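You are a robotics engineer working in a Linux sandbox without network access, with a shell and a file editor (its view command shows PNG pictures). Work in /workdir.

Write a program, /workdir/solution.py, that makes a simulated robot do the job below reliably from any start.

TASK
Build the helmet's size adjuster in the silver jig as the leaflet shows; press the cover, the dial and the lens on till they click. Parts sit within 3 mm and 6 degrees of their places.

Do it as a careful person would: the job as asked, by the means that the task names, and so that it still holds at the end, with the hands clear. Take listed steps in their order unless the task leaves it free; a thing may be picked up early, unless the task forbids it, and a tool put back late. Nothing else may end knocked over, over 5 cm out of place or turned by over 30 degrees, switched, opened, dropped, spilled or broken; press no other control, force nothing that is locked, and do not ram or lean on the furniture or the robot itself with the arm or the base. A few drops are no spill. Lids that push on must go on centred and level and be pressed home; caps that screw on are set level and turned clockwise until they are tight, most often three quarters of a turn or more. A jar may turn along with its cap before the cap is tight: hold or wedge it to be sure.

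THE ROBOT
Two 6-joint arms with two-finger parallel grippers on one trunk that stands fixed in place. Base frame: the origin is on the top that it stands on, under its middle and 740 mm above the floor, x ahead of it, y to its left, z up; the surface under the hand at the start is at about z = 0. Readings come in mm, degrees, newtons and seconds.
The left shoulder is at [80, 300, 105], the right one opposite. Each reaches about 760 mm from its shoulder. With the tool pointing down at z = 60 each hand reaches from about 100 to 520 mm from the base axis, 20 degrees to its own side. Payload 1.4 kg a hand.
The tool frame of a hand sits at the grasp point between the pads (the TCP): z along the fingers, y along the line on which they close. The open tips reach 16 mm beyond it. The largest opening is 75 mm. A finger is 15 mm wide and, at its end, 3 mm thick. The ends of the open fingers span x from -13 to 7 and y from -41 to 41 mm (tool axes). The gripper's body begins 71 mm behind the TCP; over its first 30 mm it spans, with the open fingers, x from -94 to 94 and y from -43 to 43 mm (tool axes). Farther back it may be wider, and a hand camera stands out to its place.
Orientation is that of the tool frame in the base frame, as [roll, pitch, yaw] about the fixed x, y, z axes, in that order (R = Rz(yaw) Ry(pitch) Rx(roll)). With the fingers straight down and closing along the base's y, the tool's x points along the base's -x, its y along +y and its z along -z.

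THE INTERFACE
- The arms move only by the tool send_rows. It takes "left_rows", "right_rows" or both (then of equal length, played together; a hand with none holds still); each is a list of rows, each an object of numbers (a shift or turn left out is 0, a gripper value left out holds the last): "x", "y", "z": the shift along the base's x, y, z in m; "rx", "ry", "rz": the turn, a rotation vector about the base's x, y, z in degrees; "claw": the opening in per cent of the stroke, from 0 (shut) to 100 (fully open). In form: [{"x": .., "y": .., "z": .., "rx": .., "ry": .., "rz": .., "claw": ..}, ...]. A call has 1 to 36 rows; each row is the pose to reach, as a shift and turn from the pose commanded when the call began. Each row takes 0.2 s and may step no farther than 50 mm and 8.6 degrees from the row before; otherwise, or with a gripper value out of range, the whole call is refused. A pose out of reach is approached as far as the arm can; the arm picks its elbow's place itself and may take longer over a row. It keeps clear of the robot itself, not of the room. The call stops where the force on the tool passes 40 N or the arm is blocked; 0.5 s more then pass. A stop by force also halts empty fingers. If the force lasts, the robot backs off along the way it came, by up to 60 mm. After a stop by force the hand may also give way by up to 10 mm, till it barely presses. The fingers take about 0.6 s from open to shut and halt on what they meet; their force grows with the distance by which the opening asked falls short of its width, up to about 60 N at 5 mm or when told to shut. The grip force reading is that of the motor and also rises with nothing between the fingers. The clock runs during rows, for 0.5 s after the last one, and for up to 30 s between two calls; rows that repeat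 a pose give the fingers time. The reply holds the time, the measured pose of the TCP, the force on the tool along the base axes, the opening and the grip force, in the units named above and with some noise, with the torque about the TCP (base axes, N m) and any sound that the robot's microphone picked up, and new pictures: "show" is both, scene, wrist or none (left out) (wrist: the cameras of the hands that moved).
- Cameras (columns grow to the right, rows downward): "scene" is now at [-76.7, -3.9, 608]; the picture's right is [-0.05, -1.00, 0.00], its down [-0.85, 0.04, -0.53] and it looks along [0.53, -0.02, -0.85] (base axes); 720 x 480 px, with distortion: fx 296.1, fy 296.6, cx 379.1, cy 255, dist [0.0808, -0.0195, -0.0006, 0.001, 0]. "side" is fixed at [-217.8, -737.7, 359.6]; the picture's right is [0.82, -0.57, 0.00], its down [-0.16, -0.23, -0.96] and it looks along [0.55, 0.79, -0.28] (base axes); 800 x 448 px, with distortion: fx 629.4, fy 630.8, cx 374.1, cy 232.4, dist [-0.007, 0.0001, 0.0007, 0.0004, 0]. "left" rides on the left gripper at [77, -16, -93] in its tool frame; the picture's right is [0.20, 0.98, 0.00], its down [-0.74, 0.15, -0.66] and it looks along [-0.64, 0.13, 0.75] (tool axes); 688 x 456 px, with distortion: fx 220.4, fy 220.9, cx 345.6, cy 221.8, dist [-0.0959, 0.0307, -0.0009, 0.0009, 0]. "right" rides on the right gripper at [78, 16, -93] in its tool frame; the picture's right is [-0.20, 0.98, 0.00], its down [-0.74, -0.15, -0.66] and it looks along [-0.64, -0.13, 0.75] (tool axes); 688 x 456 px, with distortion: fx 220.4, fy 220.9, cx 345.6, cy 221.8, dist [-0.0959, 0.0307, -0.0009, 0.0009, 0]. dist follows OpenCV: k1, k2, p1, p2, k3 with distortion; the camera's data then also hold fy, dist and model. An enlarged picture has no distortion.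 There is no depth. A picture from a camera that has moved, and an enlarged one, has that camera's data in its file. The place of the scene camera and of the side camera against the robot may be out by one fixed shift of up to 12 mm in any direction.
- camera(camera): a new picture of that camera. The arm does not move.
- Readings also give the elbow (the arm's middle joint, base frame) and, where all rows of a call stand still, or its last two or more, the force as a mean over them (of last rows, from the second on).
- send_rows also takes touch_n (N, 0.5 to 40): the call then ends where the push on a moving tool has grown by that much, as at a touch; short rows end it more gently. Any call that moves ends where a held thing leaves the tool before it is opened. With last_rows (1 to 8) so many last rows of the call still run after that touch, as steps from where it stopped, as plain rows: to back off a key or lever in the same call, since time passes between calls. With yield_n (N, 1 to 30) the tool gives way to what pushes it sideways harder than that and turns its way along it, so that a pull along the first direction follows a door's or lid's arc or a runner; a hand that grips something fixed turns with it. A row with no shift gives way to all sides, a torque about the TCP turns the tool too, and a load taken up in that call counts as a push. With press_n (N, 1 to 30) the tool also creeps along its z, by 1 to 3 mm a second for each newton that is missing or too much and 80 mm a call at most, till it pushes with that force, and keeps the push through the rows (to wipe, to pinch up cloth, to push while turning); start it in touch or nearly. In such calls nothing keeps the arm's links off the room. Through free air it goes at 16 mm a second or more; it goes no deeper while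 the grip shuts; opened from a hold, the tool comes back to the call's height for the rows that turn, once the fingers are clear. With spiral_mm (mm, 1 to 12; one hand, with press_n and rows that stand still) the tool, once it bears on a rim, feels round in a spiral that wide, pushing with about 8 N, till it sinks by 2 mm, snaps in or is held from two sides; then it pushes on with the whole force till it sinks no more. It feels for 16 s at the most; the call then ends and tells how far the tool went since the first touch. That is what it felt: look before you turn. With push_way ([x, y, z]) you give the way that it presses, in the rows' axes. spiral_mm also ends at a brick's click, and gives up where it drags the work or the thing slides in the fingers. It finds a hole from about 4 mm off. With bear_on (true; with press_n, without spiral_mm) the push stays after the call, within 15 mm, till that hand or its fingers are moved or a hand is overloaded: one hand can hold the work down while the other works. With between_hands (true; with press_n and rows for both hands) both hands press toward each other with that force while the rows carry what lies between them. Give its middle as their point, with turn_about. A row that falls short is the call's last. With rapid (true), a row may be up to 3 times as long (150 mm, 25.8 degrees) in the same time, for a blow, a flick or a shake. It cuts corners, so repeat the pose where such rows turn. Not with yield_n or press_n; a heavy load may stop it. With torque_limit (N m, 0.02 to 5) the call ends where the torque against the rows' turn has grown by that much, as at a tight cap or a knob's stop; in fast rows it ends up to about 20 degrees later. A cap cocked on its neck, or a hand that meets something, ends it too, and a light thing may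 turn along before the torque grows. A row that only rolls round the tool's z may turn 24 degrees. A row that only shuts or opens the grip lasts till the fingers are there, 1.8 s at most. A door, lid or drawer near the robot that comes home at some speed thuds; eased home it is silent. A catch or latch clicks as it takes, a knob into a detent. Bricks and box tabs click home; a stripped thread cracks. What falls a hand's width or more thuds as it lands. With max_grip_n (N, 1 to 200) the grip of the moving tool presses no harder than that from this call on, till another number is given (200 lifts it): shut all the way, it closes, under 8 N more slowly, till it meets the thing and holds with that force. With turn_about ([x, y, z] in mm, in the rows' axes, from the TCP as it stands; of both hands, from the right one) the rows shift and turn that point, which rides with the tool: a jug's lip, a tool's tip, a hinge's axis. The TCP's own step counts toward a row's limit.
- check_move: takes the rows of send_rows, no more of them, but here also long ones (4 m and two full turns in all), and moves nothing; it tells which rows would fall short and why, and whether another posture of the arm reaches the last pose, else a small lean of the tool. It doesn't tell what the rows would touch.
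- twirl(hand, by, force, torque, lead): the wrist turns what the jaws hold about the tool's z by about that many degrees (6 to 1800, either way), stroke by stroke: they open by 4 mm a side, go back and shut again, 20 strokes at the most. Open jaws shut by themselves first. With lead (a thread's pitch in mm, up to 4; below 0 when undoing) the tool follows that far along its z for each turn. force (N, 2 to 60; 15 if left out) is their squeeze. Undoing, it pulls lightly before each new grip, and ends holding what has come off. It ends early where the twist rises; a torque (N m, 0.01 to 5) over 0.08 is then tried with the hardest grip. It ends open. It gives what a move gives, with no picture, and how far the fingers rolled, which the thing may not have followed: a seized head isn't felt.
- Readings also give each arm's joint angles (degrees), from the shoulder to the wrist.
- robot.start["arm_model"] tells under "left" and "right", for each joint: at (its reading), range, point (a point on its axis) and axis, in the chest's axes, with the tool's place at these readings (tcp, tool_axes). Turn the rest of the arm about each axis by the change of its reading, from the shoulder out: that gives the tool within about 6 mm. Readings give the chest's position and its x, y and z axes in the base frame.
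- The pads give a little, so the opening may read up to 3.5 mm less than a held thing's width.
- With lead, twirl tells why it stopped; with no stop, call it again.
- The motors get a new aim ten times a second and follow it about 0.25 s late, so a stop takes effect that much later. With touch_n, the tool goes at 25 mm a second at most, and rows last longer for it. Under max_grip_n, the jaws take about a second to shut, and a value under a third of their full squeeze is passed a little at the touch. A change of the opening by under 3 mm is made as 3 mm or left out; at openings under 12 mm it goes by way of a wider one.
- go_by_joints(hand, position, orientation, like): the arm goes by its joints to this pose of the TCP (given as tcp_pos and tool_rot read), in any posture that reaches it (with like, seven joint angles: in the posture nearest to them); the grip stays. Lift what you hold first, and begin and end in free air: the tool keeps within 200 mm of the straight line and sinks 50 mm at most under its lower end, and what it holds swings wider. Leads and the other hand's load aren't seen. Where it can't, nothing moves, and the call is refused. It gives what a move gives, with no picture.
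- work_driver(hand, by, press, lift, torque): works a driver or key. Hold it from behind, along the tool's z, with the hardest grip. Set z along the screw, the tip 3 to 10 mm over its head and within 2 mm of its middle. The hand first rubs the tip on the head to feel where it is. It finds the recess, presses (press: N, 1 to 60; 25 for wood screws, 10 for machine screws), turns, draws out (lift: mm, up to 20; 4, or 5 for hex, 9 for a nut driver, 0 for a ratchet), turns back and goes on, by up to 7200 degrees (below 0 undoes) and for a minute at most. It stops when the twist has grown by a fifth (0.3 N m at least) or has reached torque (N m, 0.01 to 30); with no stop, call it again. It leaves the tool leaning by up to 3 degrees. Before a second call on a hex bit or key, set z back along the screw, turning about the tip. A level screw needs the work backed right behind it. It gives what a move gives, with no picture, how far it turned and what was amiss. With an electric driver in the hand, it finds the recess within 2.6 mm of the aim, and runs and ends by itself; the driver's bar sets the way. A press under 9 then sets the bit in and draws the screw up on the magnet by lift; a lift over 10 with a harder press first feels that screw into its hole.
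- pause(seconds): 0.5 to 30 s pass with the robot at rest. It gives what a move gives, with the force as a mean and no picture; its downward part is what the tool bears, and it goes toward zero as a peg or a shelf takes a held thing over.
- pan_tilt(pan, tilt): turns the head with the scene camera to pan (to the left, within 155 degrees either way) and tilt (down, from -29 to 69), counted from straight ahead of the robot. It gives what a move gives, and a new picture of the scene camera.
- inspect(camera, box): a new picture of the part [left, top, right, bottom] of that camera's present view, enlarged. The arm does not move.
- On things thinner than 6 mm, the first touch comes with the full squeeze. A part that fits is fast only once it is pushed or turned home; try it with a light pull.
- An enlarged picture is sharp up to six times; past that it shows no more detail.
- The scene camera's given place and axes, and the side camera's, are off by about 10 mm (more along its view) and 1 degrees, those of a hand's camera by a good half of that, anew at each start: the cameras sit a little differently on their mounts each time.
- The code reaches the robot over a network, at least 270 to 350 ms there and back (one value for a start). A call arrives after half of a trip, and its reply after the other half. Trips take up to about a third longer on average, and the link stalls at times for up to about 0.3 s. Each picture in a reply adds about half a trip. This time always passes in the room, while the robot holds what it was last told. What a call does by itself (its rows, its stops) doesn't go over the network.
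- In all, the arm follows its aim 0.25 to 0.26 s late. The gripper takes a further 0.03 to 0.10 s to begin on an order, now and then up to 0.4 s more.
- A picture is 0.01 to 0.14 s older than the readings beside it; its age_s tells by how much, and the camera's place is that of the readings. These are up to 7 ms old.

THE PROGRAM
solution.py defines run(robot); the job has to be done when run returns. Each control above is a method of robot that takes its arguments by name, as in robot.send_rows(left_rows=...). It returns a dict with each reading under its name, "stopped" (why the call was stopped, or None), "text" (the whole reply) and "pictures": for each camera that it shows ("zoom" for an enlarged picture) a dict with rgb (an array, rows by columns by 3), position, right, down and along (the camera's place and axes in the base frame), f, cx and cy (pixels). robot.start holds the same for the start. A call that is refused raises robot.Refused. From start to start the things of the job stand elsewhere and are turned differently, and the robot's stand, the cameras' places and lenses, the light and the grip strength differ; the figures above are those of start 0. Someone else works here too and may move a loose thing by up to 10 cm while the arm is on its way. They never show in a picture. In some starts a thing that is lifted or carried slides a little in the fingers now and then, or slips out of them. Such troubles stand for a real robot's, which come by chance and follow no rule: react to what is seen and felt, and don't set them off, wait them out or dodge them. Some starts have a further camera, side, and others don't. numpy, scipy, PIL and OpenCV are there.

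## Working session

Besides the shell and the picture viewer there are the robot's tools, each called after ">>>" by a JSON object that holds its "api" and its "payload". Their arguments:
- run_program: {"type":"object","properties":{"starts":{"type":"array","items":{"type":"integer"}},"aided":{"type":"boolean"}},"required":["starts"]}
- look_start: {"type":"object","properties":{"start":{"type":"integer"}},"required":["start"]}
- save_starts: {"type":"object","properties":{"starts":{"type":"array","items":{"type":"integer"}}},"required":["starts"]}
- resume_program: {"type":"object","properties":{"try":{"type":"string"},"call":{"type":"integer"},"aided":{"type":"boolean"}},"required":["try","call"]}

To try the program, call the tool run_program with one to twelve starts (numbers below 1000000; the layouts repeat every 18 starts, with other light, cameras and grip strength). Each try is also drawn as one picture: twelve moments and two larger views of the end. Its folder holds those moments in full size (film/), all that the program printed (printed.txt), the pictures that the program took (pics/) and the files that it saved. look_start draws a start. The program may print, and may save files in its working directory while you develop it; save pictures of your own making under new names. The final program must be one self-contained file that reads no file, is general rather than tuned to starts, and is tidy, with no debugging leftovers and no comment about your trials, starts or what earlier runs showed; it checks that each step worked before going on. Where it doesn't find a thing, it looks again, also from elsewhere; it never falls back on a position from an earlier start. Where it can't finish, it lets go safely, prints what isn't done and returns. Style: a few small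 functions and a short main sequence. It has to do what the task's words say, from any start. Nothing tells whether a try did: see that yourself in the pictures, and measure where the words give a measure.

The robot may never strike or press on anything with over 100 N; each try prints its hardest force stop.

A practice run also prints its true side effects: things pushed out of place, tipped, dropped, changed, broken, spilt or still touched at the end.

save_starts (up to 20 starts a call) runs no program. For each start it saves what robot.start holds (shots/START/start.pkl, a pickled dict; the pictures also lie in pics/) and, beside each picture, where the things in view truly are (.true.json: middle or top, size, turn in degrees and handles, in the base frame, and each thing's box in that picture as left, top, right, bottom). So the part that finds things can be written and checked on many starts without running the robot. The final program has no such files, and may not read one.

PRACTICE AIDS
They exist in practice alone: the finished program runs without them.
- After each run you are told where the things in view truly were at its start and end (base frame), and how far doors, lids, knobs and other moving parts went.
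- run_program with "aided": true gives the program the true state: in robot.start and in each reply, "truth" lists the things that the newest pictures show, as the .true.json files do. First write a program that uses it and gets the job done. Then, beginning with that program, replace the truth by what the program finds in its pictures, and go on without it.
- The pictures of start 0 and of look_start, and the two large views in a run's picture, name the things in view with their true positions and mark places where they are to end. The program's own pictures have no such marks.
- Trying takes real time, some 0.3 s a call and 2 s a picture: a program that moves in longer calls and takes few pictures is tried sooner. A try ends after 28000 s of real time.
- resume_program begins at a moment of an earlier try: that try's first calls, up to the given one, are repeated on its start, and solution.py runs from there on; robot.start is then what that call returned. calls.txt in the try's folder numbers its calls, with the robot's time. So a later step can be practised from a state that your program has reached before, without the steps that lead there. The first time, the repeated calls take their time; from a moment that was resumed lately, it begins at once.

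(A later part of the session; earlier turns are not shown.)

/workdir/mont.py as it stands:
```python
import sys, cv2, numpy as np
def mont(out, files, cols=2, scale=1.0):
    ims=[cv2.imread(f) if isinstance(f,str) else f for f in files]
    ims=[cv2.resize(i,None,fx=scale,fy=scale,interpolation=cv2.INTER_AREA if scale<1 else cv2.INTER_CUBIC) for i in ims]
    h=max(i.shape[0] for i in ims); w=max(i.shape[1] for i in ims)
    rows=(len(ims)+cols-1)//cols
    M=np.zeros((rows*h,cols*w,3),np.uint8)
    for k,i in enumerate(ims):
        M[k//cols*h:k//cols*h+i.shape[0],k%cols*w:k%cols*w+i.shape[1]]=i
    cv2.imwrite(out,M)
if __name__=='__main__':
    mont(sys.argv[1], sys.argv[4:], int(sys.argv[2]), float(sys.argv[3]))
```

```bash
cd /workdir && cat src/devlog.py exp5.py exp6.py devv.py; ls -d */ */*/ | head -80
```

```text
# ==== DEV
import pickle, time, json, os
np.set_printoptions(precision=2, suppress=True, linewidth=200)
PICS = []
def keep(view, tag, **kw):
    PICS.append(dict(rgb=view.rgb, f=view.f, cx=view.centre[0], cy=view.centre[1], T=view.T, tag=tag, **kw))
    return len(PICS)
def dump():
    pickle.dump(PICS, open('pics.pkl', 'wb'))
def truth_of(start):
    things = {}
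    for cam in ('scene', 'left', 'right', 'side'):
        f = '/workdir/shots/%d/pics/000_%s.true.json' % (start % 18, cam)
        if os.path.exists(f):
            for t in json.load(open(f))['things']:
                things[(t['name'], tuple(t['centre']))] = t
    out = {}
    for t in things.values():
        out.setdefault(t['name'], []).append(upright([*t['centre'][:2], t['foot_top_z'][0]], t['yaw']))
    return out
def overlay(view, items, name, text=''):
    im = view.rgb[:, :, ::-1].copy()
    for shape, T in items:
        p, t = view.visible(shape, T)
        if len(p) == 0: continue
        best = view.match(apply(T, p), t @ T[:3, :3].T, 1.0)[3]
        for u, b in zip(view.project(apply(T, p))[0], best):
            cv2.circle(im, tuple(int(round(x)) for x in u), 1, (0, 255, 0) if b > .4 else (0, 0, 255), -1)
    cv2.putText(im, name + ' ' + text, (5, 20), 0, .6, (0, 255, 255), 2)
    os.makedirs('ov', exist_ok=True); cv2.imwrite('ov/%s.jpg' % name, im)
def grasp(x, level, yaw, tilt=0):
    R = downward(yaw, tilt)
    return pose(R, np.array([x, 0, level + 5.5 * abs(math.sin(math.radians(tilt)))]) - R @ FINGERTIP)
def say(arm, tag, goal=None, H=None):
    r = arm.reply
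    print(tag, ('tip %s' % apply(arm.pose(), FINGERTIP)) if H is None else 'off %s' % gap(goal, arm.pose() @ H), 'F', r[arm.side + '_ft_force'], 'open', arm.opening(), [l[:150] for l in r['text'].split('\n') if not l.startswith(('left', 'right', 'chest', 'head', 'clock'))])
def hop(arm, T, z=110, opening=None):
    A = arm.pose(); A2 = raised(A, max(0, z - A[2, 3])); B2 = raised(T, max(0, z - T[2, 3]))
    if arm.follow(arm.between(A, A2) + arm.between(A2, B2) + arm.between(B2, T), opening): say(arm, 'HOP STOP')
def park(a): hop(a, a.tool([100 * a.sign, 280, 200, 0, 0, 0]))
def xpick(arm, shape, P, G, width, top, name):
    hop(arm, raised(P @ G, top + 20), 90, width + 12)
    v = arm.look(around(apply(P, shape.corners()), 15))
    S, sh = locate(shape, v, P, 22, (10, 10, 2, 1, 1, 4), 4); print(name, 'first', gap(P, S), round(sh, 2))
    overlay(v, [(shape, S)], '%03d' % keep(v, name + ' first', P=S), name)
    arm.settle(raised(S @ G, top + 2), 1, 2)
    v = arm.look(around(apply(S, shape.corners()), 4))
    S2, sh = locate(shape, v, S, 4, (2, 2, 1, 1, 1, 2)); print(' second', gap(S, S2), round(sh, 2))
    overlay(v, [(shape, S2)], '%03d' % keep(v, name + ' second', P=S2), name)
    arm.move(raised(S2 @ G, 3), pace=0.3); ok = arm.settle(S2 @ G, 0.8, 0.6)
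    H = inv(arm.pose()) @ S2
    arm.grip(0); say(arm, ' shut %s' % ok)
    arm.move(raised(arm.pose(), 35), pace=0.4)
    E = arm.pose() @ H
    v = arm.look(around(apply(E, shape.corners()), 4))
    S3, sh = locate(shape, v, E, 4, (1, 1, .5, 2, 2, 2)); H2 = inv(arm.pose()) @ S3
    print(' held', gap(H, H2), 'vs plan', gap(inv(G), H2), round(sh, 2))
    overlay(v, [(shape, S3)], '%03d' % keep(v, name + ' held', P=S3), name)
    return H2
def xalign(arm, shape, H, base, J, goal, heights, name):
    hop(arm, raised(goal @ inv(H), heights[0]), 100)
    for h in heights:
        arm.settle(raised(goal @ inv(H), h), 0.5, 0.8, 0.4)
        E = arm.pose() @ H
        v = arm.look(np.vstack([around(apply(E, shape.corners()), 5), around(np.r_[goal[:2, 3], 22], 42)]))
        S3, sh2 = fit(shape, [v], E, (.5, .5, .3, 1, 1, 1), (3, 2, 1.5, 1, 1))
        v.screens.append((shape, S3, 1.0))
        S, sh = locate(base, v, J, 8, (3, 3, 1.3, .7, .7, 1))
        H2 = inv(arm.pose()) @ S3
        print(' at', h, 'jig', gap(J, S), round(sh, 2), 'held', gap(H, H2), round(sh2, 2)); H = H2
        overlay(v, [(base, S)], '%03d' % keep(v, name + ' align', J=S, P=S3), name)
        arm.correct(S, J)
    arm.settle(raised(goal @ inv(H), heights[-1]), 0.4, 0.8, 0.4)
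    say(arm, ' ready', goal, H)
    return H
def best_grasp(arm, P, goal, x, level, turns):
    out = []
    rnd = len(turns) > 2
    for tilt in (0, 8, -8, 16, -16, 24, 32):
        for a in (range(0, 360, 15) if rnd else (0, 180)):
            G = grasp(x, level, a, tilt)
            s1 = min(arm.slack(P @ G), arm.slack(raised(P @ G, 45)))
            if s1 < 2: continue
            for b in turns:
                Q = goal @ upright((0, 0, 0), b)
                s = min(s1, arm.slack(Q @ G), arm.slack(raised(Q @ G, 40)))
                if s > 2: out.append((abs(tilt) + max(0, 15 - s) + .02 * abs(arm.posture(Q @ G)[5]) + .02 * abs(arm.posture(P @ G)[5]), tilt, G, Q))
    return min(out, key=lambda o: o[0]) if out else None
def survey_pics(arms, J, base, name, z, which):
    for a in which:
        for yaw in (-90, -20):
            hop(a, pose(downward(yaw * a.sign), [*J[:2, 3], z + 32]), opening=75)
            for r in (50, 22):
                v = a.look(around([*J[:2, 3], z - 12], r))
                if r == 50: S, sh = locate(base, v, J, 8, (3, 3, 1.3, .7, .7, 1))
                overlay(v, [(base, S)], '%03d' % keep(v, name + ' cal', J=S, tool=a.pose(), opening=a.opening()), name)
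        if a is not which[-1]: park(a)
def run(robot):
    tr = truth_of(12); J = upright([341, 10, 0], -90); base = jig_shape()
    arms = {s: Arm(robot, s) for s in ('left', 'right')}
    L, R = arms['left'], arms['right']
    for a in R, L:
        a.calibrate()
        hop(a, pose(downward(-60 * a.sign), [335, 10 + 30 * a.sign, 85]))
        v = a.look(around(apply(J, [(-120, 0, 12), (120, 0, 12)]), 45))
        S, sh = locate(base, v, J, 30, (10, 10, 4, 2, 2, 4), 10); a.correct(S, J)
        if a is R: park(a)
    RND = range(0, 360, 15); b0, b1 = tr['toothed band']
    steps = [('housing', housing_shape(), tr['adjuster housing'][0], 0, 3, 32, 26, upright((0, 0, 12)), (0, 180), (25, 9), 0),
             ('bandL', band_shape(), b0, -14, 4.5, 14, 15, upright((-50.4, 0, 14.55)), (0,), (28, 13), 0),
             ('bandR', band_shape(), b1, -14, 4.5, 14, 15, upright((50.4, 0, 17.15), 180), (0,), (26, 10.5), 0),
             ('pinion', pinion_shape(), tr['pinion'][0], 0, 10, 12, 23, upright((0, 0, 14.4)), RND, (38, 26), 0),
             ('cover', cover_shape(), tr['adjuster cover'][0], 0, 4, 39, 10, upright((0, 0, 14.5)), (0, 180), (32, 18), 1),
             ('ring', ring_shape(), tr['ratchet ring'][0], 0, 1.5, 24, 7, upright((0, 0, 24.5)), RND, (28, 15.5), 0),
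             ('spacer', spacer_shape(), tr['brass spacer'][0], 0, 1, 19, 5, upright((0, 0, 31.5)), RND, (21, 8.5), 0),
             ('dial', dial_shape(), tr['ribbed dial'][0], 0, 7, 36, 19, upright((0, 0, 25)), RND, (28, 15), 1),
             ('board', board_shape(), tr['lamp board'][0], 0, 4, 21, 10, upright((0, 0, 40.5)), RND, (20, 6), 0),
             ('lens', lens_shape(), tr['lamp lens'][0], 0, 2, 29, 12, upright((0, 0, 44)), RND, (22, 9), 1)]
    last = L
    try:
      for name, shape, P, x, level, width, top, seat, turns, heights, click in steps:
        opts = [(o, a) for a in (L, R) for o in [best_grasp(a, P, J @ seat, x, level, turns)] if o]
        (c, tilt, G, goal), arm = min(opts, key=lambda o: o[0][0]); print('==', name, arm.side, tilt)
        if arm is not last: park(last)
        last = arm
        H = xpick(arm, shape, P, G, width, top, name)
        H = xalign(arm, shape, H, base, J, goal, heights, name)
        h = heights[-1]
        while h > 0:
            h = max(h - 6, -1); before = (arm.pose() @ H)[2, 3]
            arm.move(raised(goal @ inv(H), h), pace=.15); say(arm, ' down %.0f' % h, goal, H)
            if (arm.pose() @ H)[2, 3] > goal[2, 3] + h + 4 and h > 0: break
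        arm.send([np.zeros(6)] * 8, press_n=6, push_way=[0, 0, -1]); say(arm, ' press', goal, H)
        if click:
            for n in (15, 25, 30):
                arm.send([np.zeros(6)] * 8, press_n=n, push_way=[0, 0, -1]); say(arm, ' press %d' % n, goal, H)
                if 'click' in arm.reply['text']: print(arm.reply.keys()); break
        elif (arm.pose() @ H)[2, 3] > goal[2, 3] + 2:
            arm.send([np.zeros(6)] * 8, press_n=8, spiral_mm=3, push_way=[0, 0, -1]); say(arm, ' spiral', goal, H)
        arm.grip(width + 10); say(arm, ' open', goal, H)
        arm.move(raised(arm.pose(), 35), pace=.4)
        v = arm.look(np.vstack([around(apply(goal, shape.corners()), 5), around(np.r_[goal[:2, 3], 22], 42)]), [(shape, goal, 1)])
        S, sh = locate(base, v, J, 8, (3, 3, 1.3, .7, .7, 1)); v.screens[-1] = (base, S, -.2)
        S2, sh2 = locate(shape, v, S @ inv(J) @ goal, 4, (1, 1, 1.5, 2, 2, 2))
        print('result', gap(S @ inv(J) @ goal, S2), round(sh, 2), round(sh2, 2))
        overlay(v, [(shape, S2)], '%03d' % keep(v, name + ' done', J=S, P=S2))
        base.join(shape, seat)
        other = L if arm is R else R
        survey_pics(arms, J, base, name, max(38, seat[2, 3] + top), [arm, other]); last = other
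    finally:
        dump()
def run(robot):
    t0 = time.time()
    r = robot.pan_tilt(pan=0, tilt=60)
    cam = Camera(robot, 'scene')
    keep(cam.panorama(), 'start', whole=r['pictures']['scene'])
    for s in ('left', 'right'):
        a = Arm(robot, s)
        a.follow(a.between(a.pose(), a.tool([110 * a.sign, 280, 200, 0, 0, 0])))
    v = cam.panorama()
    keep(v, 'parked', whole=robot.camera(camera='scene')['pictures']['scene'])
    cv2.imwrite('pano.jpg', v.rgb[:, :, ::-1])
    dump(); print(round(time.time() - t0), list(r.keys()) if False else '')
import pickle,sys,time,inspect,glob,json,os
for _f in sorted(glob.glob('/workdir/src/[a-f]_*.py')): exec(compile(open(_f).read(),_f,'exec'))
from mont import mont
np.set_printoptions(precision=2, suppress=True, linewidth=200)
def campose(p):
    R=np.c_[p['right'], p['down'], p['along']]
    return pose(Rotation.from_matrix(R).as_matrix(), p['position'])
def readpose(r, side):
    return pose(Rotation.from_euler("xyz", r[side + "_tool_rot"], degrees=True).as_matrix(), r[side + "_tcp_pos"])
def undist(p,f=None):
    if 'dist' not in p: return p
    K=np.array([[p['f'],0,p['cx']],[0,p['fy'],p['cy']],[0,0,1]])
    K2=K.copy(); K2[1,1]=K2[0,0]
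    return dict(p,rgb=cv2.undistort(p['rgb'],K,np.array(p['dist']),None,K2))
def draw(view, items, scale=1, crop=None, gain=1, text=''):
    im=cv2.resize(np.clip(view.rgb[:,:,::-1].astype(np.float32)*gain,0,255).astype(np.uint8),None,fx=scale,fy=scale,interpolation=cv2.INTER_CUBIC)
    allp=[]
    for shape,T in items:
        p,t=view.visible(shape,T)
        if len(p)==0: continue
        px=view.project(apply(T,p))[0]
        best=view.match(apply(T,p),t@T[:3,:3].T,1.0)[3]
        allp.append(px)
        for u,b in zip(px,best):
            c=tuple(int(round(x)) for x in (u+.5)*scale-.5)
            cv2.circle(im,c,1 if scale>=1 else 0,(0,255,0) if b>.4 else (0,0,255),-1)
    if crop and allp:
        a=np.vstack(allp)*scale; lo=np.maximum(a.min(0)-crop,0).astype(int); hi=(a.max(0)+crop).astype(int)
        im=im[lo[1]:hi[1],lo[0]:hi[0]].copy()
    if text: cv2.putText(im,text,(5,20),0,.6,(0,255,255),2)
    return im
def flat_dims(fn):
    d={}
    for k,p in inspect.signature(fn).parameters.items():
        if isinstance(p.default,tuple):
            for i,v in enumerate(p.default): d['%s.%d'%(k,i)]=v
        else: d[k]=p.default
    return d
def builder_of(fn):
    def b(d):
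        kw={}
        for k,v in d.items():
            if '.' in k: kw[k.split('.')[0]]=kw.get(k.split('.')[0],())+(v,)
            else: kw[k]=v
        return fn(**kw)
    return b
def bundle(fn, free, views, poses, doubt, spreads=(3,2,1.5,1.5,1,1,1,1), pd=1.0, priors=None, d=None):
    """views[i] (a view or list) sees shape at poses[i]; refines dims."""
    builder=builder_of(fn); d=dict(flat_dims(fn),**(d or {})); d0=dict(d); poses=list(poses); priors=list(poses) if priors is None else priors; n=len(free)
    for sp in spreads:
      for it in range(2):
        s=builder(d); alt=[]
        for k in free:
            e=dict(d); e[k]+=1e-3; alt.append(builder(e))
        N=n+6*len(views); H=np.zeros((N,N)); b=np.zeros(N); sh=[]
        for j,k in enumerate(free): H[j,j]+=1/pd**2; b[j]+=(d0[k]-d[k])/pd**2
        for i,(vs,T) in enumerate(zip(views,poses)):
          sl=slice(n+6*i,n+6*i+6); S=np.diag(1/np.square(doubt,dtype=float)); H[sl,sl]+=S; b[sl]+=S@gap(T,priors[i])
          for v in (vs if isinstance(vs,list) else [vs]):
            eye=apply(inv(T),v.T[:3,3]); P,Tn=s.outline(eye)
            keep=np.flatnonzero(v.contains(v.project(apply(T,P))[0]))
            for o,pl,g in [(s,T,-.08)]+v.screens:
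                keep=keep[~o.hides(apply(inv(pl)@T,P[keep]),apply(inv(pl),v.T[:3,3]),g)]
            if len(keep)<5: sh.append(0); continue
            arms=P[keep]@T[:3,:3].T
            off,w,slope,best=v.match(arms+T[:3,3],Tn[keep]@T[:3,:3].T,sp); w=w/sp**2
            J=np.zeros((len(keep),n+6))
            for j,a in enumerate(alt):
                Q=a.outline(eye)[0]
                if Q.shape==P.shape: J[:,j]=(((Q-P)[keep]/1e-3@T[:3,:3].T)*slope).sum(1)
            J[:,n:]=np.c_[slope,np.radians(np.cross(arms,slope))]
            ix=np.r_[np.arange(n),np.arange(n+6*i,n+6*i+6)]
            H[np.ix_(ix,ix)]+=J.T@(J*w[:,None]); b[ix]+=J.T@(w*off); sh.append(best.mean())
        x=np.linalg.solve(H,b)
        for j,k in enumerate(free): d[k]+=x[j]
        poses=[moved(T,x[n+6*i:n+6*i+6]) for i,T in enumerate(poses)]
    sd=np.sqrt(np.diag(np.linalg.inv(H)))
    print('  '.join('%s=%.2f(%.2f)'%(k,d[k],sd[j]) for j,k in enumerate(free))); print('share',np.array(sh))
    return d,poses
def load(run):
    return pickle.load(open(sorted(glob.glob('/workdir/runs/%s*'%run))[-1]+'/pics.pkl','rb'))
def view_of(p):
    v=View(p,p['T'])
    if 'tool' in p: v.screens=[(finger_shape(p['opening']),p['tool'],.7)]
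    return v
def rectify(v, T, xr, yr, s, z=0, gain=1):
    K = np.array([[v.f,0,v.centre[0]],[0,v.f,v.centre[1]],[0,0,1]])
    M = (inv(v.T) @ T)[:3]
    A = np.array([[1/s,0,xr[0]],[0,-1/s,yr[1]],[0,0,z],[0,0,1]])
    im = cv2.warpPerspective(np.clip(v.rgb[:,:,::-1]*float(gain),0,255).astype(np.uint8), K@M@A, (int((xr[1]-xr[0])*s), int((yr[1]-yr[0])*s)), flags=cv2.INTER_CUBIC|cv2.WARP_INVERSE_MAP)
    for x in range(int(xr[0]//10*10), int(xr[1])+1, 10):
        u=int((x-xr[0])*s); cv2.putText(im,str(x),(u-8,12),0,.35,(0,255,255),1)
        for y in range(int(yr[0]//10*10), int(yr[1])+1, 10):
            cv2.circle(im,(u,int((yr[1]-y)*s)),1,(0,0,255),-1)
    for y in range(int(yr[0]//10*10), int(yr[1])+1, 10):
        cv2.putText(im,str(y),(2,int((yr[1]-y)*s)+4),0,.35,(0,255,255),1)
    return im
pics/
runs/
runs/002_start0/
runs/003_start12/
runs/004_start12/
runs/005_start12/
runs/006_start12/
runs/007_start12/
runs/008_start18/
runs/008_start19/
runs/008_start20/
shots/
shots/0/
shots/1/
shots/10/
shots/11/
shots/12/
shots/13/
shots/14/
shots/15/
shots/16/
shots/17/
shots/2/
shots/3/
shots/4/
shots/5/
shots/6/
shots/7/
shots/8/
shots/9/
src/
start0/
start0/pics/
v/
```

View /workdir/runs/008_start18/pano.jpg

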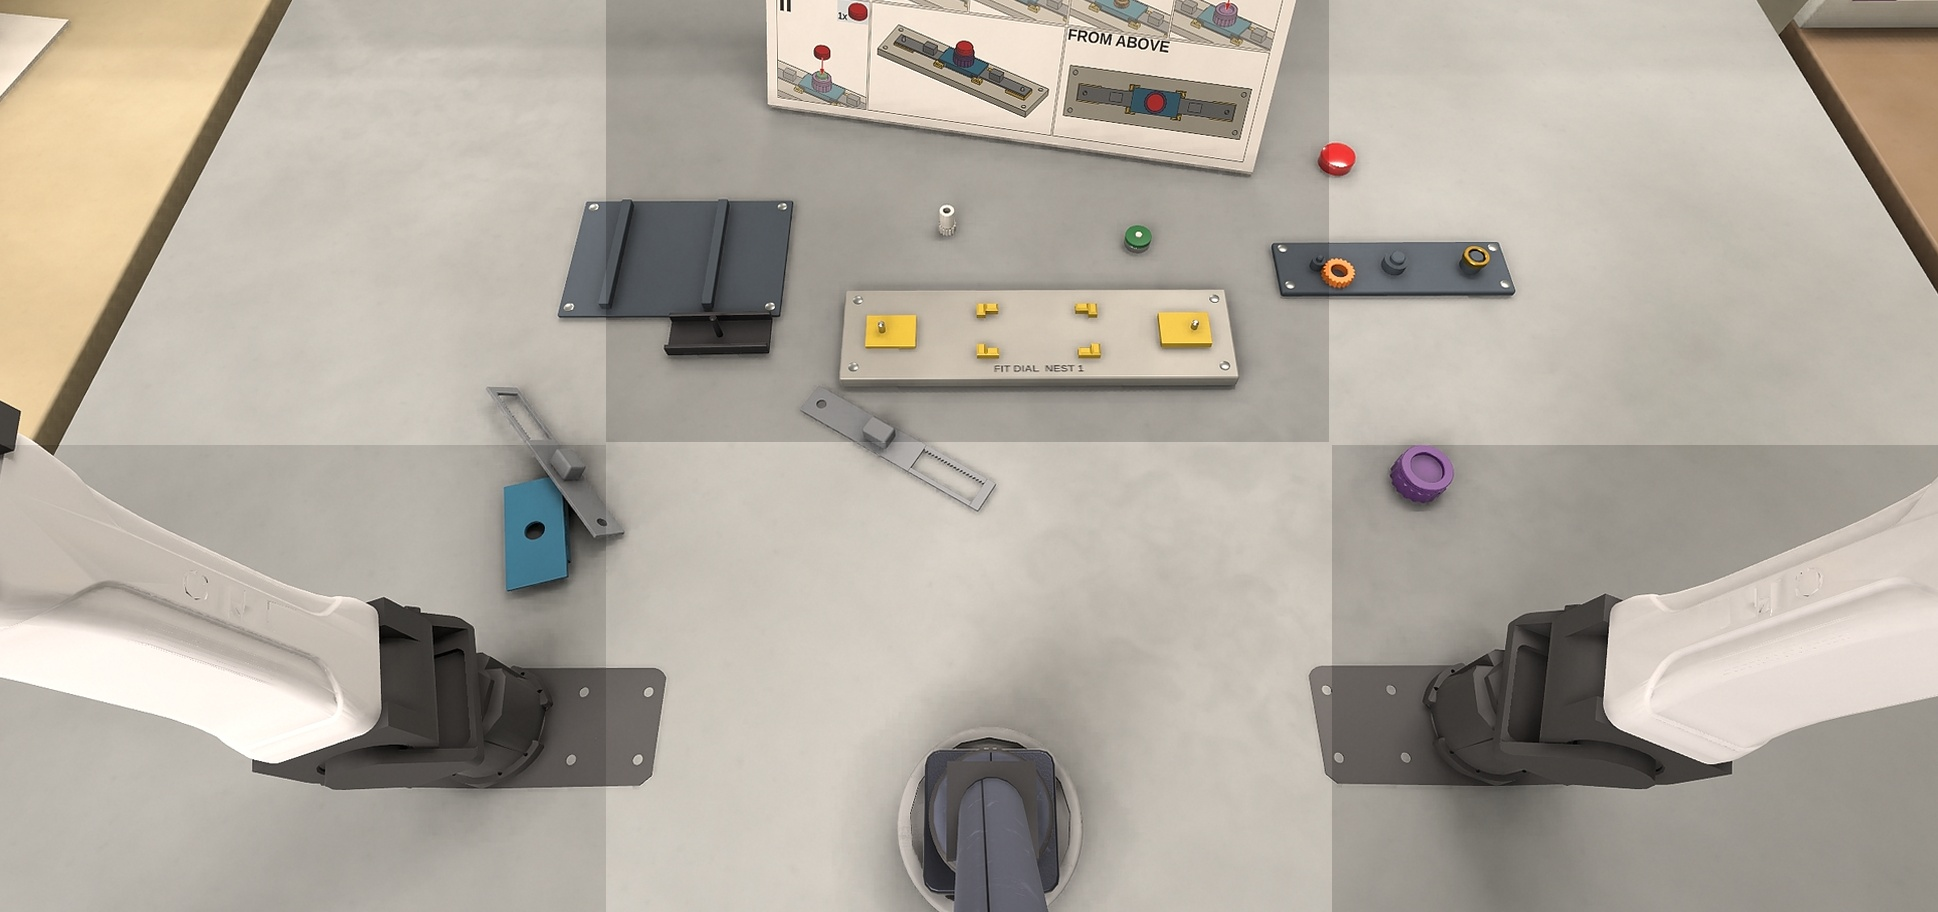

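```bash
cd /workdir; cat mont.py; ls runs/008_start18 runs/008_start18/pics | head -50
```

```text
import sys, cv2, numpy as np
def mont(out, files, cols=2, scale=1.0):
    ims=[cv2.imread(f) if isinstance(f,str) else f for f in files]
    ims=[cv2.resize(i,None,fx=scale,fy=scale,interpolation=cv2.INTER_AREA if scale<1 else cv2.INTER_CUBIC) for i in ims]
    h=max(i.shape[0] for i in ims); w=max(i.shape[1] for i in ims)
    rows=(len(ims)+cols-1)//cols
    M=np.zeros((rows*h,cols*w,3),np.uint8)
    for k,i in enumerate(ims):
        M[k//cols*h:k//cols*h+i.shape[0],k%cols*w:k%cols*w+i.shape[1]]=i
    cv2.imwrite(out,M)
if __name__=='__main__':
    mont(sys.argv[1], sys.argv[4:], int(sys.argv[2]), float(sys.argv[3]))
runs/008_start18:
calls.txt
film
film.png
pano.jpg
pics
pics.pkl
printed.txt
solution.py

runs/008_start18/pics:
000_left.json
000_left.png
000_right.json
000_right.png
000_scene.json
000_scene.png
000_side.json
000_side.png
001_scene.json
001_scene.png
002_zoom.json
002_zoom.png
003_zoom.json
003_zoom.png
004_zoom.json
004_zoom.png
005_zoom.json
005_zoom.png
006_zoom.json
006_zoom.png
007_zoom.json
007_zoom.png
011_zoom.json
011_zoom.png
013_zoom.json
013_zoom.png
014_zoom.json
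014_zoom.png
015_zoom.json
015_zoom.png
016_zoom.json
016_zoom.png
017_zoom.json
017_zoom.png
018_scene.json
018_scene.png
```

>>> {"api": "run_program", "payload": {"starts": [21,22,23,24,25,26,27,28,29,30,31,32]}}

```text
start 21: the program ran to its end; ended at 19 s after 16 calls; force stops 0; side effects: none; picture: runs/009_start21/film.png
truly, at the start (base frame, mm): adjuster housing middle [446.0, 44.0, 13.0], turned 96.0 degrees; toothed band middle [213.0, 195.0, 7.0], turned -128.0 degrees; toothed band middle [328.0, 425.0, 10.0], turned 179.0 degrees; pinion middle [323.0, 54.0, 24.0], turned 148.0 degrees; ratchet ring middle [415.0, -180.0, 10.0], turned -87.0 degrees; brass spacer middle [405.0, -280.0, 17.0], turned -90.0 degrees; lamp board middle [159.0, -110.0, 5.0], turned 172.0 degrees; adjuster cover middle [430.0, 221.0, 5.0], turned 26.0 degrees; ribbed dial middle [307.0, -128.0, 10.0], turned 119.0 degrees; lamp lens middle [454.0, -64.0, 6.0], turned 17.0 degrees; leaflet middle [616.0, 42.0, 133.0], turned -86.0 degrees
truly, at the end (base frame, mm): adjuster housing middle [446.0, 44.0, 13.0], turned 96.0 degrees; toothed band middle [213.0, 195.0, 7.0], turned -128.0 degrees; toothed band middle [328.0, 425.0, 10.0], turned 179.0 degrees; pinion middle [323.0, 54.0, 24.0], turned 148.0 degrees; ratchet ring middle [415.0, -180.0, 10.0], turned -87.0 degrees; brass spacer middle [405.0, -280.0, 17.0], turned -90.0 degrees; lamp board middle [159.0, -110.0, 5.0], turned 172.0 degrees; adjuster cover middle [430.0, 221.0, 5.0], turned 26.0 degrees; ribbed dial middle [307.0, -128.0, 10.0], turned 119.0 degrees; lamp lens middle [454.0, -64.0, 6.0], turned 17.0 degrees
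24

start 22: the program ran to its end; ended at 18 s after 16 calls; force stops 0; side effects: none; picture: runs/009_start22/film.png
truly, at the start (base frame, mm): adjuster housing middle [35.0, 147.0, 13.0], turned 32.0 degrees; toothed band middle [231.0, 352.0, 15.0], turned 164.0 degrees; toothed band middle [401.0, 317.0, 10.0], turned 1.0 degrees; pinion middle [190.0, 60.0, 12.0], turned -9.0 degrees; ratchet ring middle [305.0, -270.0, 18.0], turned -90.0 degrees; brass spacer middle [305.0, -330.0, 17.0], turned -90.0 degrees; lamp board middle [237.0, -194.0, 5.0], turned 112.0 degrees; adjuster cover middle [159.0, 224.0, 5.0], turned 172.0 degrees; ribbed dial middle [107.0, 60.0, 10.0], turned 20.0 degrees; lamp lens middle [377.0, -351.0, 6.0], turned 170.0 degrees; leaflet middle [547.0, -65.0, 133.0], turned -95.0 degrees
truly, at the end (base frame, mm): adjuster housing middle [35.0, 147.0, 13.0], turned 32.0 degrees; toothed band middle [231.0, 352.0, 15.0], turned 164.0 degrees; toothed band middle [401.0, 317.0, 10.0], turned 1.0 degrees; pinion middle [190.0, 60.0, 12.0], turned -9.0 degrees; ratchet ring middle [305.0, -270.0, 18.0], turned -90.0 degrees; brass spacer middle [305.0, -330.0, 17.0], turned -90.0 degrees; lamp board middle [237.0, -194.0, 5.0], turned 112.0 degrees; adjuster cover middle [159.0, 224.0, 5.0], turned 172.0 degrees; ribbed dial middle [107.0, 60.0, 10.0], turned 20.0 degrees; lamp lens middle [377.0, -351.0, 6.0], turned 170.0 degrees
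27

start 23: the program ran to its end; ended at 19 s after 16 calls; force stops 0; side effects: none; picture: runs/009_start23/film.png
truly, at the start (base frame, mm): adjuster housing middle [186.0, 381.0, 13.0], turned 109.0 degrees; toothed band middle [466.0, 376.0, 19.0], turned 75.0 degrees; toothed band middle [245.0, 82.0, 7.0], turned 105.0 degrees; pinion middle [411.0, 50.0, 12.0], turned -120.0 degrees; ratchet ring middle [409.0, -202.0, 14.0], turned -94.0 degrees; brass spacer middle [405.0, -280.0, 17.0], turned -90.0 degrees; lamp board middle [418.0, -64.0, 5.0], turned -134.0 degrees; adjuster cover middle [291.0, 430.0, 5.0], turned -146.0 degrees; ribbed dial middle [253.0, -275.0, 10.0], turned 62.0 degrees; lamp lens middle [223.0, -203.0, 6.0], turned 83.0 degrees; leaflet middle [618.0, 0.0, 133.0], turned -101.0 degrees
truly, at the end (base frame, mm): adjuster housing middle [186.0, 381.0, 13.0], turned 109.0 degrees; toothed band middle [466.0, 376.0, 19.0], turned 75.0 degrees; toothed band middle [245.0, 82.0, 7.0], turned 105.0 degrees; pinion middle [411.0, 50.0, 12.0], turned -120.0 degrees; ratchet ring middle [409.0, -202.0, 14.0], turned -94.0 degrees; brass spacer middle [405.0, -280.0, 17.0], turned -90.0 degrees; lamp board middle [418.0, -64.0, 5.0], turned -134.0 degrees; adjuster cover middle [291.0, 430.0, 5.0], turned -146.0 degrees; ribbed dial middle [253.0, -275.0, 10.0], turned 62.0 degrees; lamp lens middle [223.0, -203.0, 6.0], turned 83.0 degrees
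27

start 24: the program ran to its end; ended at 18 s after 16 calls; force stops 0; side effects: none; picture: runs/009_start24/film.png
truly, at the start (base frame, mm): adjuster housing middle [86.0, 452.0, 13.0], turned 34.0 degrees; toothed band middle [163.0, 163.0, 14.0], turned 69.0 degrees; toothed band middle [400.0, 453.0, 17.0], turned -34.0 degrees; pinion middle [417.0, 113.0, 12.0], turned -112.0 degrees; ratchet ring middle [354.0, -129.0, 10.0], turned -88.0 degrees; brass spacer middle [355.0, -230.0, 17.0], turned -90.0 degrees; lamp board middle [207.0, 28.0, 5.0], turned -59.0 degrees; adjuster cover middle [167.0, 223.0, 5.0], turned 77.0 degrees; ribbed dial middle [166.0, -132.0, 10.0], turned -66.0 degrees; lamp lens middle [209.0, -54.0, 6.0], turned 141.0 degrees; leaflet middle [602.0, 160.0, 133.0], turned -90.0 degrees
truly, at the end (base frame, mm): adjuster housing middle [86.0, 452.0, 13.0], turned 34.0 degrees; toothed band middle [163.0, 163.0, 14.0], turned 69.0 degrees; toothed band middle [400.0, 453.0, 17.0], turned -34.0 degrees; pinion middle [417.0, 113.0, 12.0], turned -112.0 degrees; ratchet ring middle [354.0, -129.0, 10.0], turned -88.0 degrees; brass spacer middle [355.0, -230.0, 17.0], turned -90.0 degrees; lamp board middle [207.0, 28.0, 5.0], turned -59.0 degrees; adjuster cover middle [167.0, 223.0, 5.0], turned 77.0 degrees; ribbed dial middle [166.0, -132.0, 10.0], turned -66.0 degrees; lamp lens middle [209.0, -54.0, 6.0], turned 141.0 degrees
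26

start 25: the program ran to its end; ended at 18 s after 16 calls; force stops 0; side effects: none; picture: runs/009_start25/film.png
truly, at the start (base frame, mm): adjuster housing middle [172.0, 89.0, 13.0], turned -93.0 degrees; toothed band middle [194.0, 301.0, 12.0], turned 100.0 degrees; toothed band middle [393.0, 243.0, 11.0], turned -54.0 degrees; pinion middle [335.0, 86.0, 24.0], turned -83.0 degrees; ratchet ring middle [406.0, -180.0, 10.0], turned -97.0 degrees; brass spacer middle [405.0, -280.0, 17.0], turned -90.0 degrees; lamp board middle [502.0, -150.0, 5.0], turned 90.0 degrees; adjuster cover middle [212.0, 410.0, 5.0], turned -90.0 degrees; ribbed dial middle [144.0, -218.0, 10.0], turned 39.0 degrees; lamp lens middle [446.0, 75.0, 6.0], turned 67.0 degrees; leaflet middle [632.0, 106.0, 133.0], turned -84.0 degrees
truly, at the end (base frame, mm): adjuster housing middle [172.0, 89.0, 13.0], turned -93.0 degrees; toothed band middle [194.0, 301.0, 12.0], turned 100.0 degrees; toothed band middle [393.0, 243.0, 11.0], turned -54.0 degrees; pinion middle [335.0, 86.0, 24.0], turned -83.0 degrees; ratchet ring middle [406.0, -180.0, 10.0], turned -97.0 degrees; brass spacer middle [405.0, -280.0, 17.0], turned -90.0 degrees; lamp board middle [502.0, -150.0, 5.0], turned 90.0 degrees; adjuster cover middle [212.0, 410.0, 5.0], turned -90.0 degrees; ribbed dial middle [144.0, -218.0, 10.0], turned 39.0 degrees; lamp lens middle [446.0, 75.0, 6.0], turned 67.0 degrees
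26

start 26: the program ran to its end; ended at 19 s after 16 calls; force stops 0; side effects: none; picture: runs/009_start26/film.png
truly, at the start (base frame, mm): adjuster housing middle [200.0, -45.0, 13.0], turned 2.0 degrees; toothed band middle [327.0, 342.0, 14.0], turned 137.0 degrees; toothed band middle [499.0, 242.0, 14.0], turned -33.0 degrees; pinion middle [222.0, -211.0, 12.0], turned -67.0 degrees; ratchet ring middle [404.0, -285.0, 10.0], turned -81.0 degrees; brass spacer middle [405.0, -380.0, 17.0], turned -90.0 degrees; lamp board middle [460.0, -188.0, 5.0], turned 105.0 degrees; adjuster cover middle [164.0, 130.0, 5.0], turned 12.0 degrees; ribbed dial middle [286.0, -317.0, 10.0], turned -10.0 degrees; lamp lens middle [296.0, -244.0, 6.0], turned -7.0 degrees; leaflet middle [653.0, -51.0, 133.0], turned -96.0 degrees
truly, at the end (base frame, mm): adjuster housing middle [200.0, -45.0, 13.0], turned 2.0 degrees; toothed band middle [327.0, 342.0, 14.0], turned 137.0 degrees; toothed band middle [499.0, 242.0, 14.0], turned -33.0 degrees; pinion middle [222.0, -211.0, 12.0], turned -67.0 degrees; ratchet ring middle [404.0, -285.0, 10.0], turned -81.0 degrees; brass spacer middle [405.0, -380.0, 17.0], turned -90.0 degrees; lamp board middle [460.0, -188.0, 5.0], turned 105.0 degrees; adjuster cover middle [164.0, 130.0, 5.0], turned 12.0 degrees; ribbed dial middle [286.0, -317.0, 10.0], turned -10.0 degrees; lamp lens middle [296.0, -244.0, 6.0], turned -7.0 degrees
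25

start 27: the program ran to its end; ended at 17 s after 16 calls; force stops 0; side effects: none; picture: runs/009_start27/film.png
truly, at the start (base frame, mm): adjuster housing middle [140.0, 180.0, 13.0], turned 61.0 degrees; toothed band middle [372.0, 40.0, 21.0], turned -173.0 degrees; toothed band middle [517.0, 247.0, 14.0], turned -30.0 degrees; pinion middle [240.0, -73.0, 12.0], turned -52.0 degrees; ratchet ring middle [405.0, -320.0, 18.0], turned -90.0 degrees; brass spacer middle [405.0, -380.0, 17.0], turned -90.0 degrees; lamp board middle [265.0, -26.0, 5.0], turned 92.0 degrees; adjuster cover middle [170.0, -32.0, 5.0], turned -62.0 degrees; ribbed dial middle [163.0, -125.0, 10.0], turned 76.0 degrees; lamp lens middle [335.0, -213.0, 6.0], turned -35.0 degrees; leaflet middle [600.0, -77.0, 133.0], turned -98.0 degrees
truly, at the end (base frame, mm): adjuster housing middle [140.0, 180.0, 13.0], turned 61.0 degrees; toothed band middle [372.0, 40.0, 21.0], turned -173.0 degrees; toothed band middle [517.0, 247.0, 14.0], turned -30.0 degrees; pinion middle [240.0, -73.0, 12.0], turned -52.0 degrees; ratchet ring middle [405.0, -320.0, 18.0], turned -90.0 degrees; brass spacer middle [405.0, -380.0, 17.0], turned -90.0 degrees; lamp board middle [265.0, -26.0, 5.0], turned 92.0 degrees; adjuster cover middle [170.0, -32.0, 5.0], turned -62.0 degrees; ribbed dial middle [163.0, -125.0, 10.0], turned 76.0 degrees; lamp lens middle [335.0, -213.0, 6.0], turned -35.0 degrees
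24

start 28: the program ran to its end; ended at 18 s after 16 calls; force stops 0; side effects: none; picture: runs/009_start28/film.png
truly, at the start (base frame, mm): adjuster housing middle [347.0, 62.0, 13.0], turned 116.0 degrees; toothed band middle [182.0, 35.0, 16.0], turned 67.0 degrees; toothed band middle [366.0, 266.0, 19.0], turned -79.0 degrees; pinion middle [375.0, -398.0, 12.0], turned 6.0 degrees; ratchet ring middle [305.0, -270.0, 18.0], turned -90.0 degrees; brass spacer middle [305.0, -330.0, 17.0], turned -90.0 degrees; lamp board middle [426.0, -401.0, 5.0], turned 167.0 degrees; adjuster cover middle [123.0, 53.0, 5.0], turned -6.0 degrees; ribbed dial middle [60.0, -111.0, 10.0], turned 57.0 degrees; lamp lens middle [209.0, -205.0, 6.0], turned -13.0 degrees; leaflet middle [494.0, -124.0, 133.0], turned -91.0 degrees
truly, at the end (base frame, mm): adjuster housing middle [347.0, 62.0, 13.0], turned 116.0 degrees; toothed band middle [182.0, 35.0, 16.0], turned 67.0 degrees; toothed band middle [366.0, 266.0, 19.0], turned -79.0 degrees; pinion middle [375.0, -398.0, 12.0], turned 6.0 degrees; ratchet ring middle [305.0, -270.0, 18.0], turned -90.0 degrees; brass spacer middle [305.0, -330.0, 17.0], turned -90.0 degrees; lamp board middle [426.0, -401.0, 5.0], turned 167.0 degrees; adjuster cover middle [123.0, 53.0, 5.0], turned -6.0 degrees; ribbed dial middle [60.0, -111.0, 10.0], turned 57.0 degrees; lamp lens middle [209.0, -205.0, 6.0], turned -13.0 degrees
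26

start 29: the program ran to its end; ended at 19 s after 16 calls; force stops 0; side effects: none; picture: runs/009_start29/film.png
truly, at the start (base frame, mm): adjuster housing middle [519.0, 191.0, 13.0], turned -102.0 degrees; toothed band middle [181.0, -150.0, 14.0], turned 19.0 degrees; toothed band middle [189.0, 159.0, 7.0], turned 101.0 degrees; pinion middle [313.0, -322.0, 7.0], turned -85.0 degrees; ratchet ring middle [352.0, -388.0, 14.0], turned -86.0 degrees; brass spacer middle [355.0, -430.0, 17.0], turned -90.0 degrees; lamp board middle [255.0, -429.0, 5.0], turned 113.0 degrees; adjuster cover middle [195.0, 256.0, 5.0], turned 160.0 degrees; ribbed dial middle [183.0, -43.0, 10.0], turned -114.0 degrees; lamp lens middle [431.0, -391.0, 6.0], turned 166.0 degrees; leaflet middle [559.0, -90.0, 133.0], turned -90.0 degrees
truly, at the end (base frame, mm): adjuster housing middle [519.0, 191.0, 13.0], turned -102.0 degrees; toothed band middle [181.0, -150.0, 14.0], turned 19.0 degrees; toothed band middle [189.0, 159.0, 7.0], turned 101.0 degrees; pinion middle [313.0, -322.0, 7.0], turned -85.0 degrees; ratchet ring middle [352.0, -388.0, 14.0], turned -86.0 degrees; brass spacer middle [355.0, -430.0, 17.0], turned -90.0 degrees; lamp board middle [255.0, -429.0, 5.0], turned 113.0 degrees; adjuster cover middle [195.0, 256.0, 5.0], turned 160.0 degrees; ribbed dial middle [183.0, -43.0, 10.0], turned -114.0 degrees; lamp lens middle [431.0, -391.0, 6.0], turned 166.0 degrees
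26

start 30: the program ran to its end; ended at 18 s after 16 calls; force stops 0; side effects: none; picture: runs/009_start30/film.png
truly, at the start (base frame, mm): adjuster housing middle [450.0, 62.0, 13.0], turned -133.0 degrees; toothed band middle [286.0, 303.0, 7.0], turned -147.0 degrees; toothed band middle [233.0, -34.0, 7.0], turned 124.0 degrees; pinion middle [231.0, -240.0, 12.0], turned -160.0 degrees; ratchet ring middle [405.0, -270.0, 18.0], turned -94.0 degrees; brass spacer middle [405.0, -330.0, 17.0], turned -90.0 degrees; lamp board middle [356.0, -365.0, 5.0], turned 52.0 degrees; adjuster cover middle [590.0, 258.0, 5.0], turned 55.0 degrees; ribbed dial middle [302.0, -328.0, 10.0], turned 69.0 degrees; lamp lens middle [478.0, -321.0, 6.0], turned -25.0 degrees; leaflet middle [631.0, -107.0, 133.0], turned -85.0 degrees
truly, at the end (base frame, mm): adjuster housing middle [450.0, 62.0, 13.0], turned -133.0 degrees; toothed band middle [286.0, 303.0, 7.0], turned -147.0 degrees; toothed band middle [233.0, -34.0, 7.0], turned 124.0 degrees; pinion middle [231.0, -240.0, 12.0], turned -160.0 degrees; ratchet ring middle [405.0, -270.0, 18.0], turned -94.0 degrees; brass spacer middle [405.0, -330.0, 17.0], turned -90.0 degrees; lamp board middle [356.0, -365.0, 5.0], turned 52.0 degrees; adjuster cover middle [590.0, 258.0, 5.0], turned 55.0 degrees; ribbed dial middle [302.0, -328.0, 10.0], turned 69.0 degrees; lamp lens middle [478.0, -321.0, 6.0], turned -25.0 degrees
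25

start 31: the program ran to its end; ended at 18 s after 16 calls; force stops 0; side effects: none; picture: runs/009_start31/film.png
truly, at the start (base frame, mm): adjuster housing middle [221.0, 117.0, 13.0], turned 112.0 degrees; toothed band middle [169.0, 234.0, 7.0], turned -178.0 degrees; toothed band middle [367.0, 290.0, 7.0], turned -14.0 degrees; pinion middle [134.0, -98.0, 12.0], turned -39.0 degrees; ratchet ring middle [305.0, -370.0, 18.0], turned -90.0 degrees; brass spacer middle [305.0, -430.0, 17.0], turned -90.0 degrees; lamp board middle [394.0, -139.0, 5.0], turned -100.0 degrees; adjuster cover middle [125.0, 60.0, 5.0], turned -31.0 degrees; ribbed dial middle [173.0, -489.0, 10.0], turned -168.0 degrees; lamp lens middle [235.0, -289.0, 6.0], turned -11.0 degrees; leaflet middle [541.0, -82.0, 133.0], turned -87.0 degrees
truly, at the end (base frame, mm): adjuster housing middle [221.0, 117.0, 13.0], turned 112.0 degrees; toothed band middle [169.0, 234.0, 7.0], turned -178.0 degrees; toothed band middle [367.0, 290.0, 7.0], turned -14.0 degrees; pinion middle [134.0, -98.0, 12.0], turned -39.0 degrees; ratchet ring middle [305.0, -370.0, 18.0], turned -90.0 degrees; brass spacer middle [305.0, -430.0, 17.0], turned -90.0 degrees; lamp board middle [394.0, -139.0, 5.0], turned -100.0 degrees; adjuster cover middle [125.0, 60.0, 5.0], turned -31.0 degrees; ribbed dial middle [173.0, -489.0, 10.0], turned -168.0 degrees; lamp lens middle [235.0, -289.0, 6.0], turned -11.0 degrees
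26

start 32: the program ran to its end; ended at 18 s after 16 calls; force stops 0; side effects: none; picture: runs/009_start32/film.png
truly, at the start (base frame, mm): adjuster housing middle [156.0, 72.0, 13.0], turned -168.0 degrees; toothed band middle [433.0, -182.0, 14.0], turned 136.0 degrees; toothed band middle [383.0, 224.0, 14.0], turned -21.0 degrees; pinion middle [429.0, -87.0, 12.0], turned -123.0 degrees; ratchet ring middle [405.0, -420.0, 18.0], turned -90.0 degrees; brass spacer middle [405.0, -480.0, 17.0], turned -90.0 degrees; lamp board middle [192.0, -423.0, 5.0], turned -18.0 degrees; adjuster cover middle [484.0, -10.0, 5.0], turned -138.0 degrees; ribbed dial middle [235.0, -128.0, 10.0], turned 51.0 degrees; lamp lens middle [467.0, -425.0, 6.0], turned -164.0 degrees; leaflet middle [647.0, -102.0, 133.0], turned -90.0 degrees
truly, at the end (base frame, mm): adjuster housing middle [156.0, 72.0, 13.0], turned -168.0 degrees; toothed band middle [433.0, -182.0, 14.0], turned 136.0 degrees; toothed band middle [383.0, 224.0, 14.0], turned -21.0 degrees; pinion middle [429.0, -87.0, 12.0], turned -123.0 degrees; ratchet ring middle [405.0, -420.0, 18.0], turned -90.0 degrees; brass spacer middle [405.0, -480.0, 17.0], turned -90.0 degrees; lamp board middle [192.0, -423.0, 5.0], turned -18.0 degrees; adjuster cover middle [484.0, -10.0, 5.0], turned -138.0 degrees; ribbed dial middle [235.0, -128.0, 10.0], turned 51.0 degrees; lamp lens middle [467.0, -425.0, 6.0], turned -164.0 degrees
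23
```

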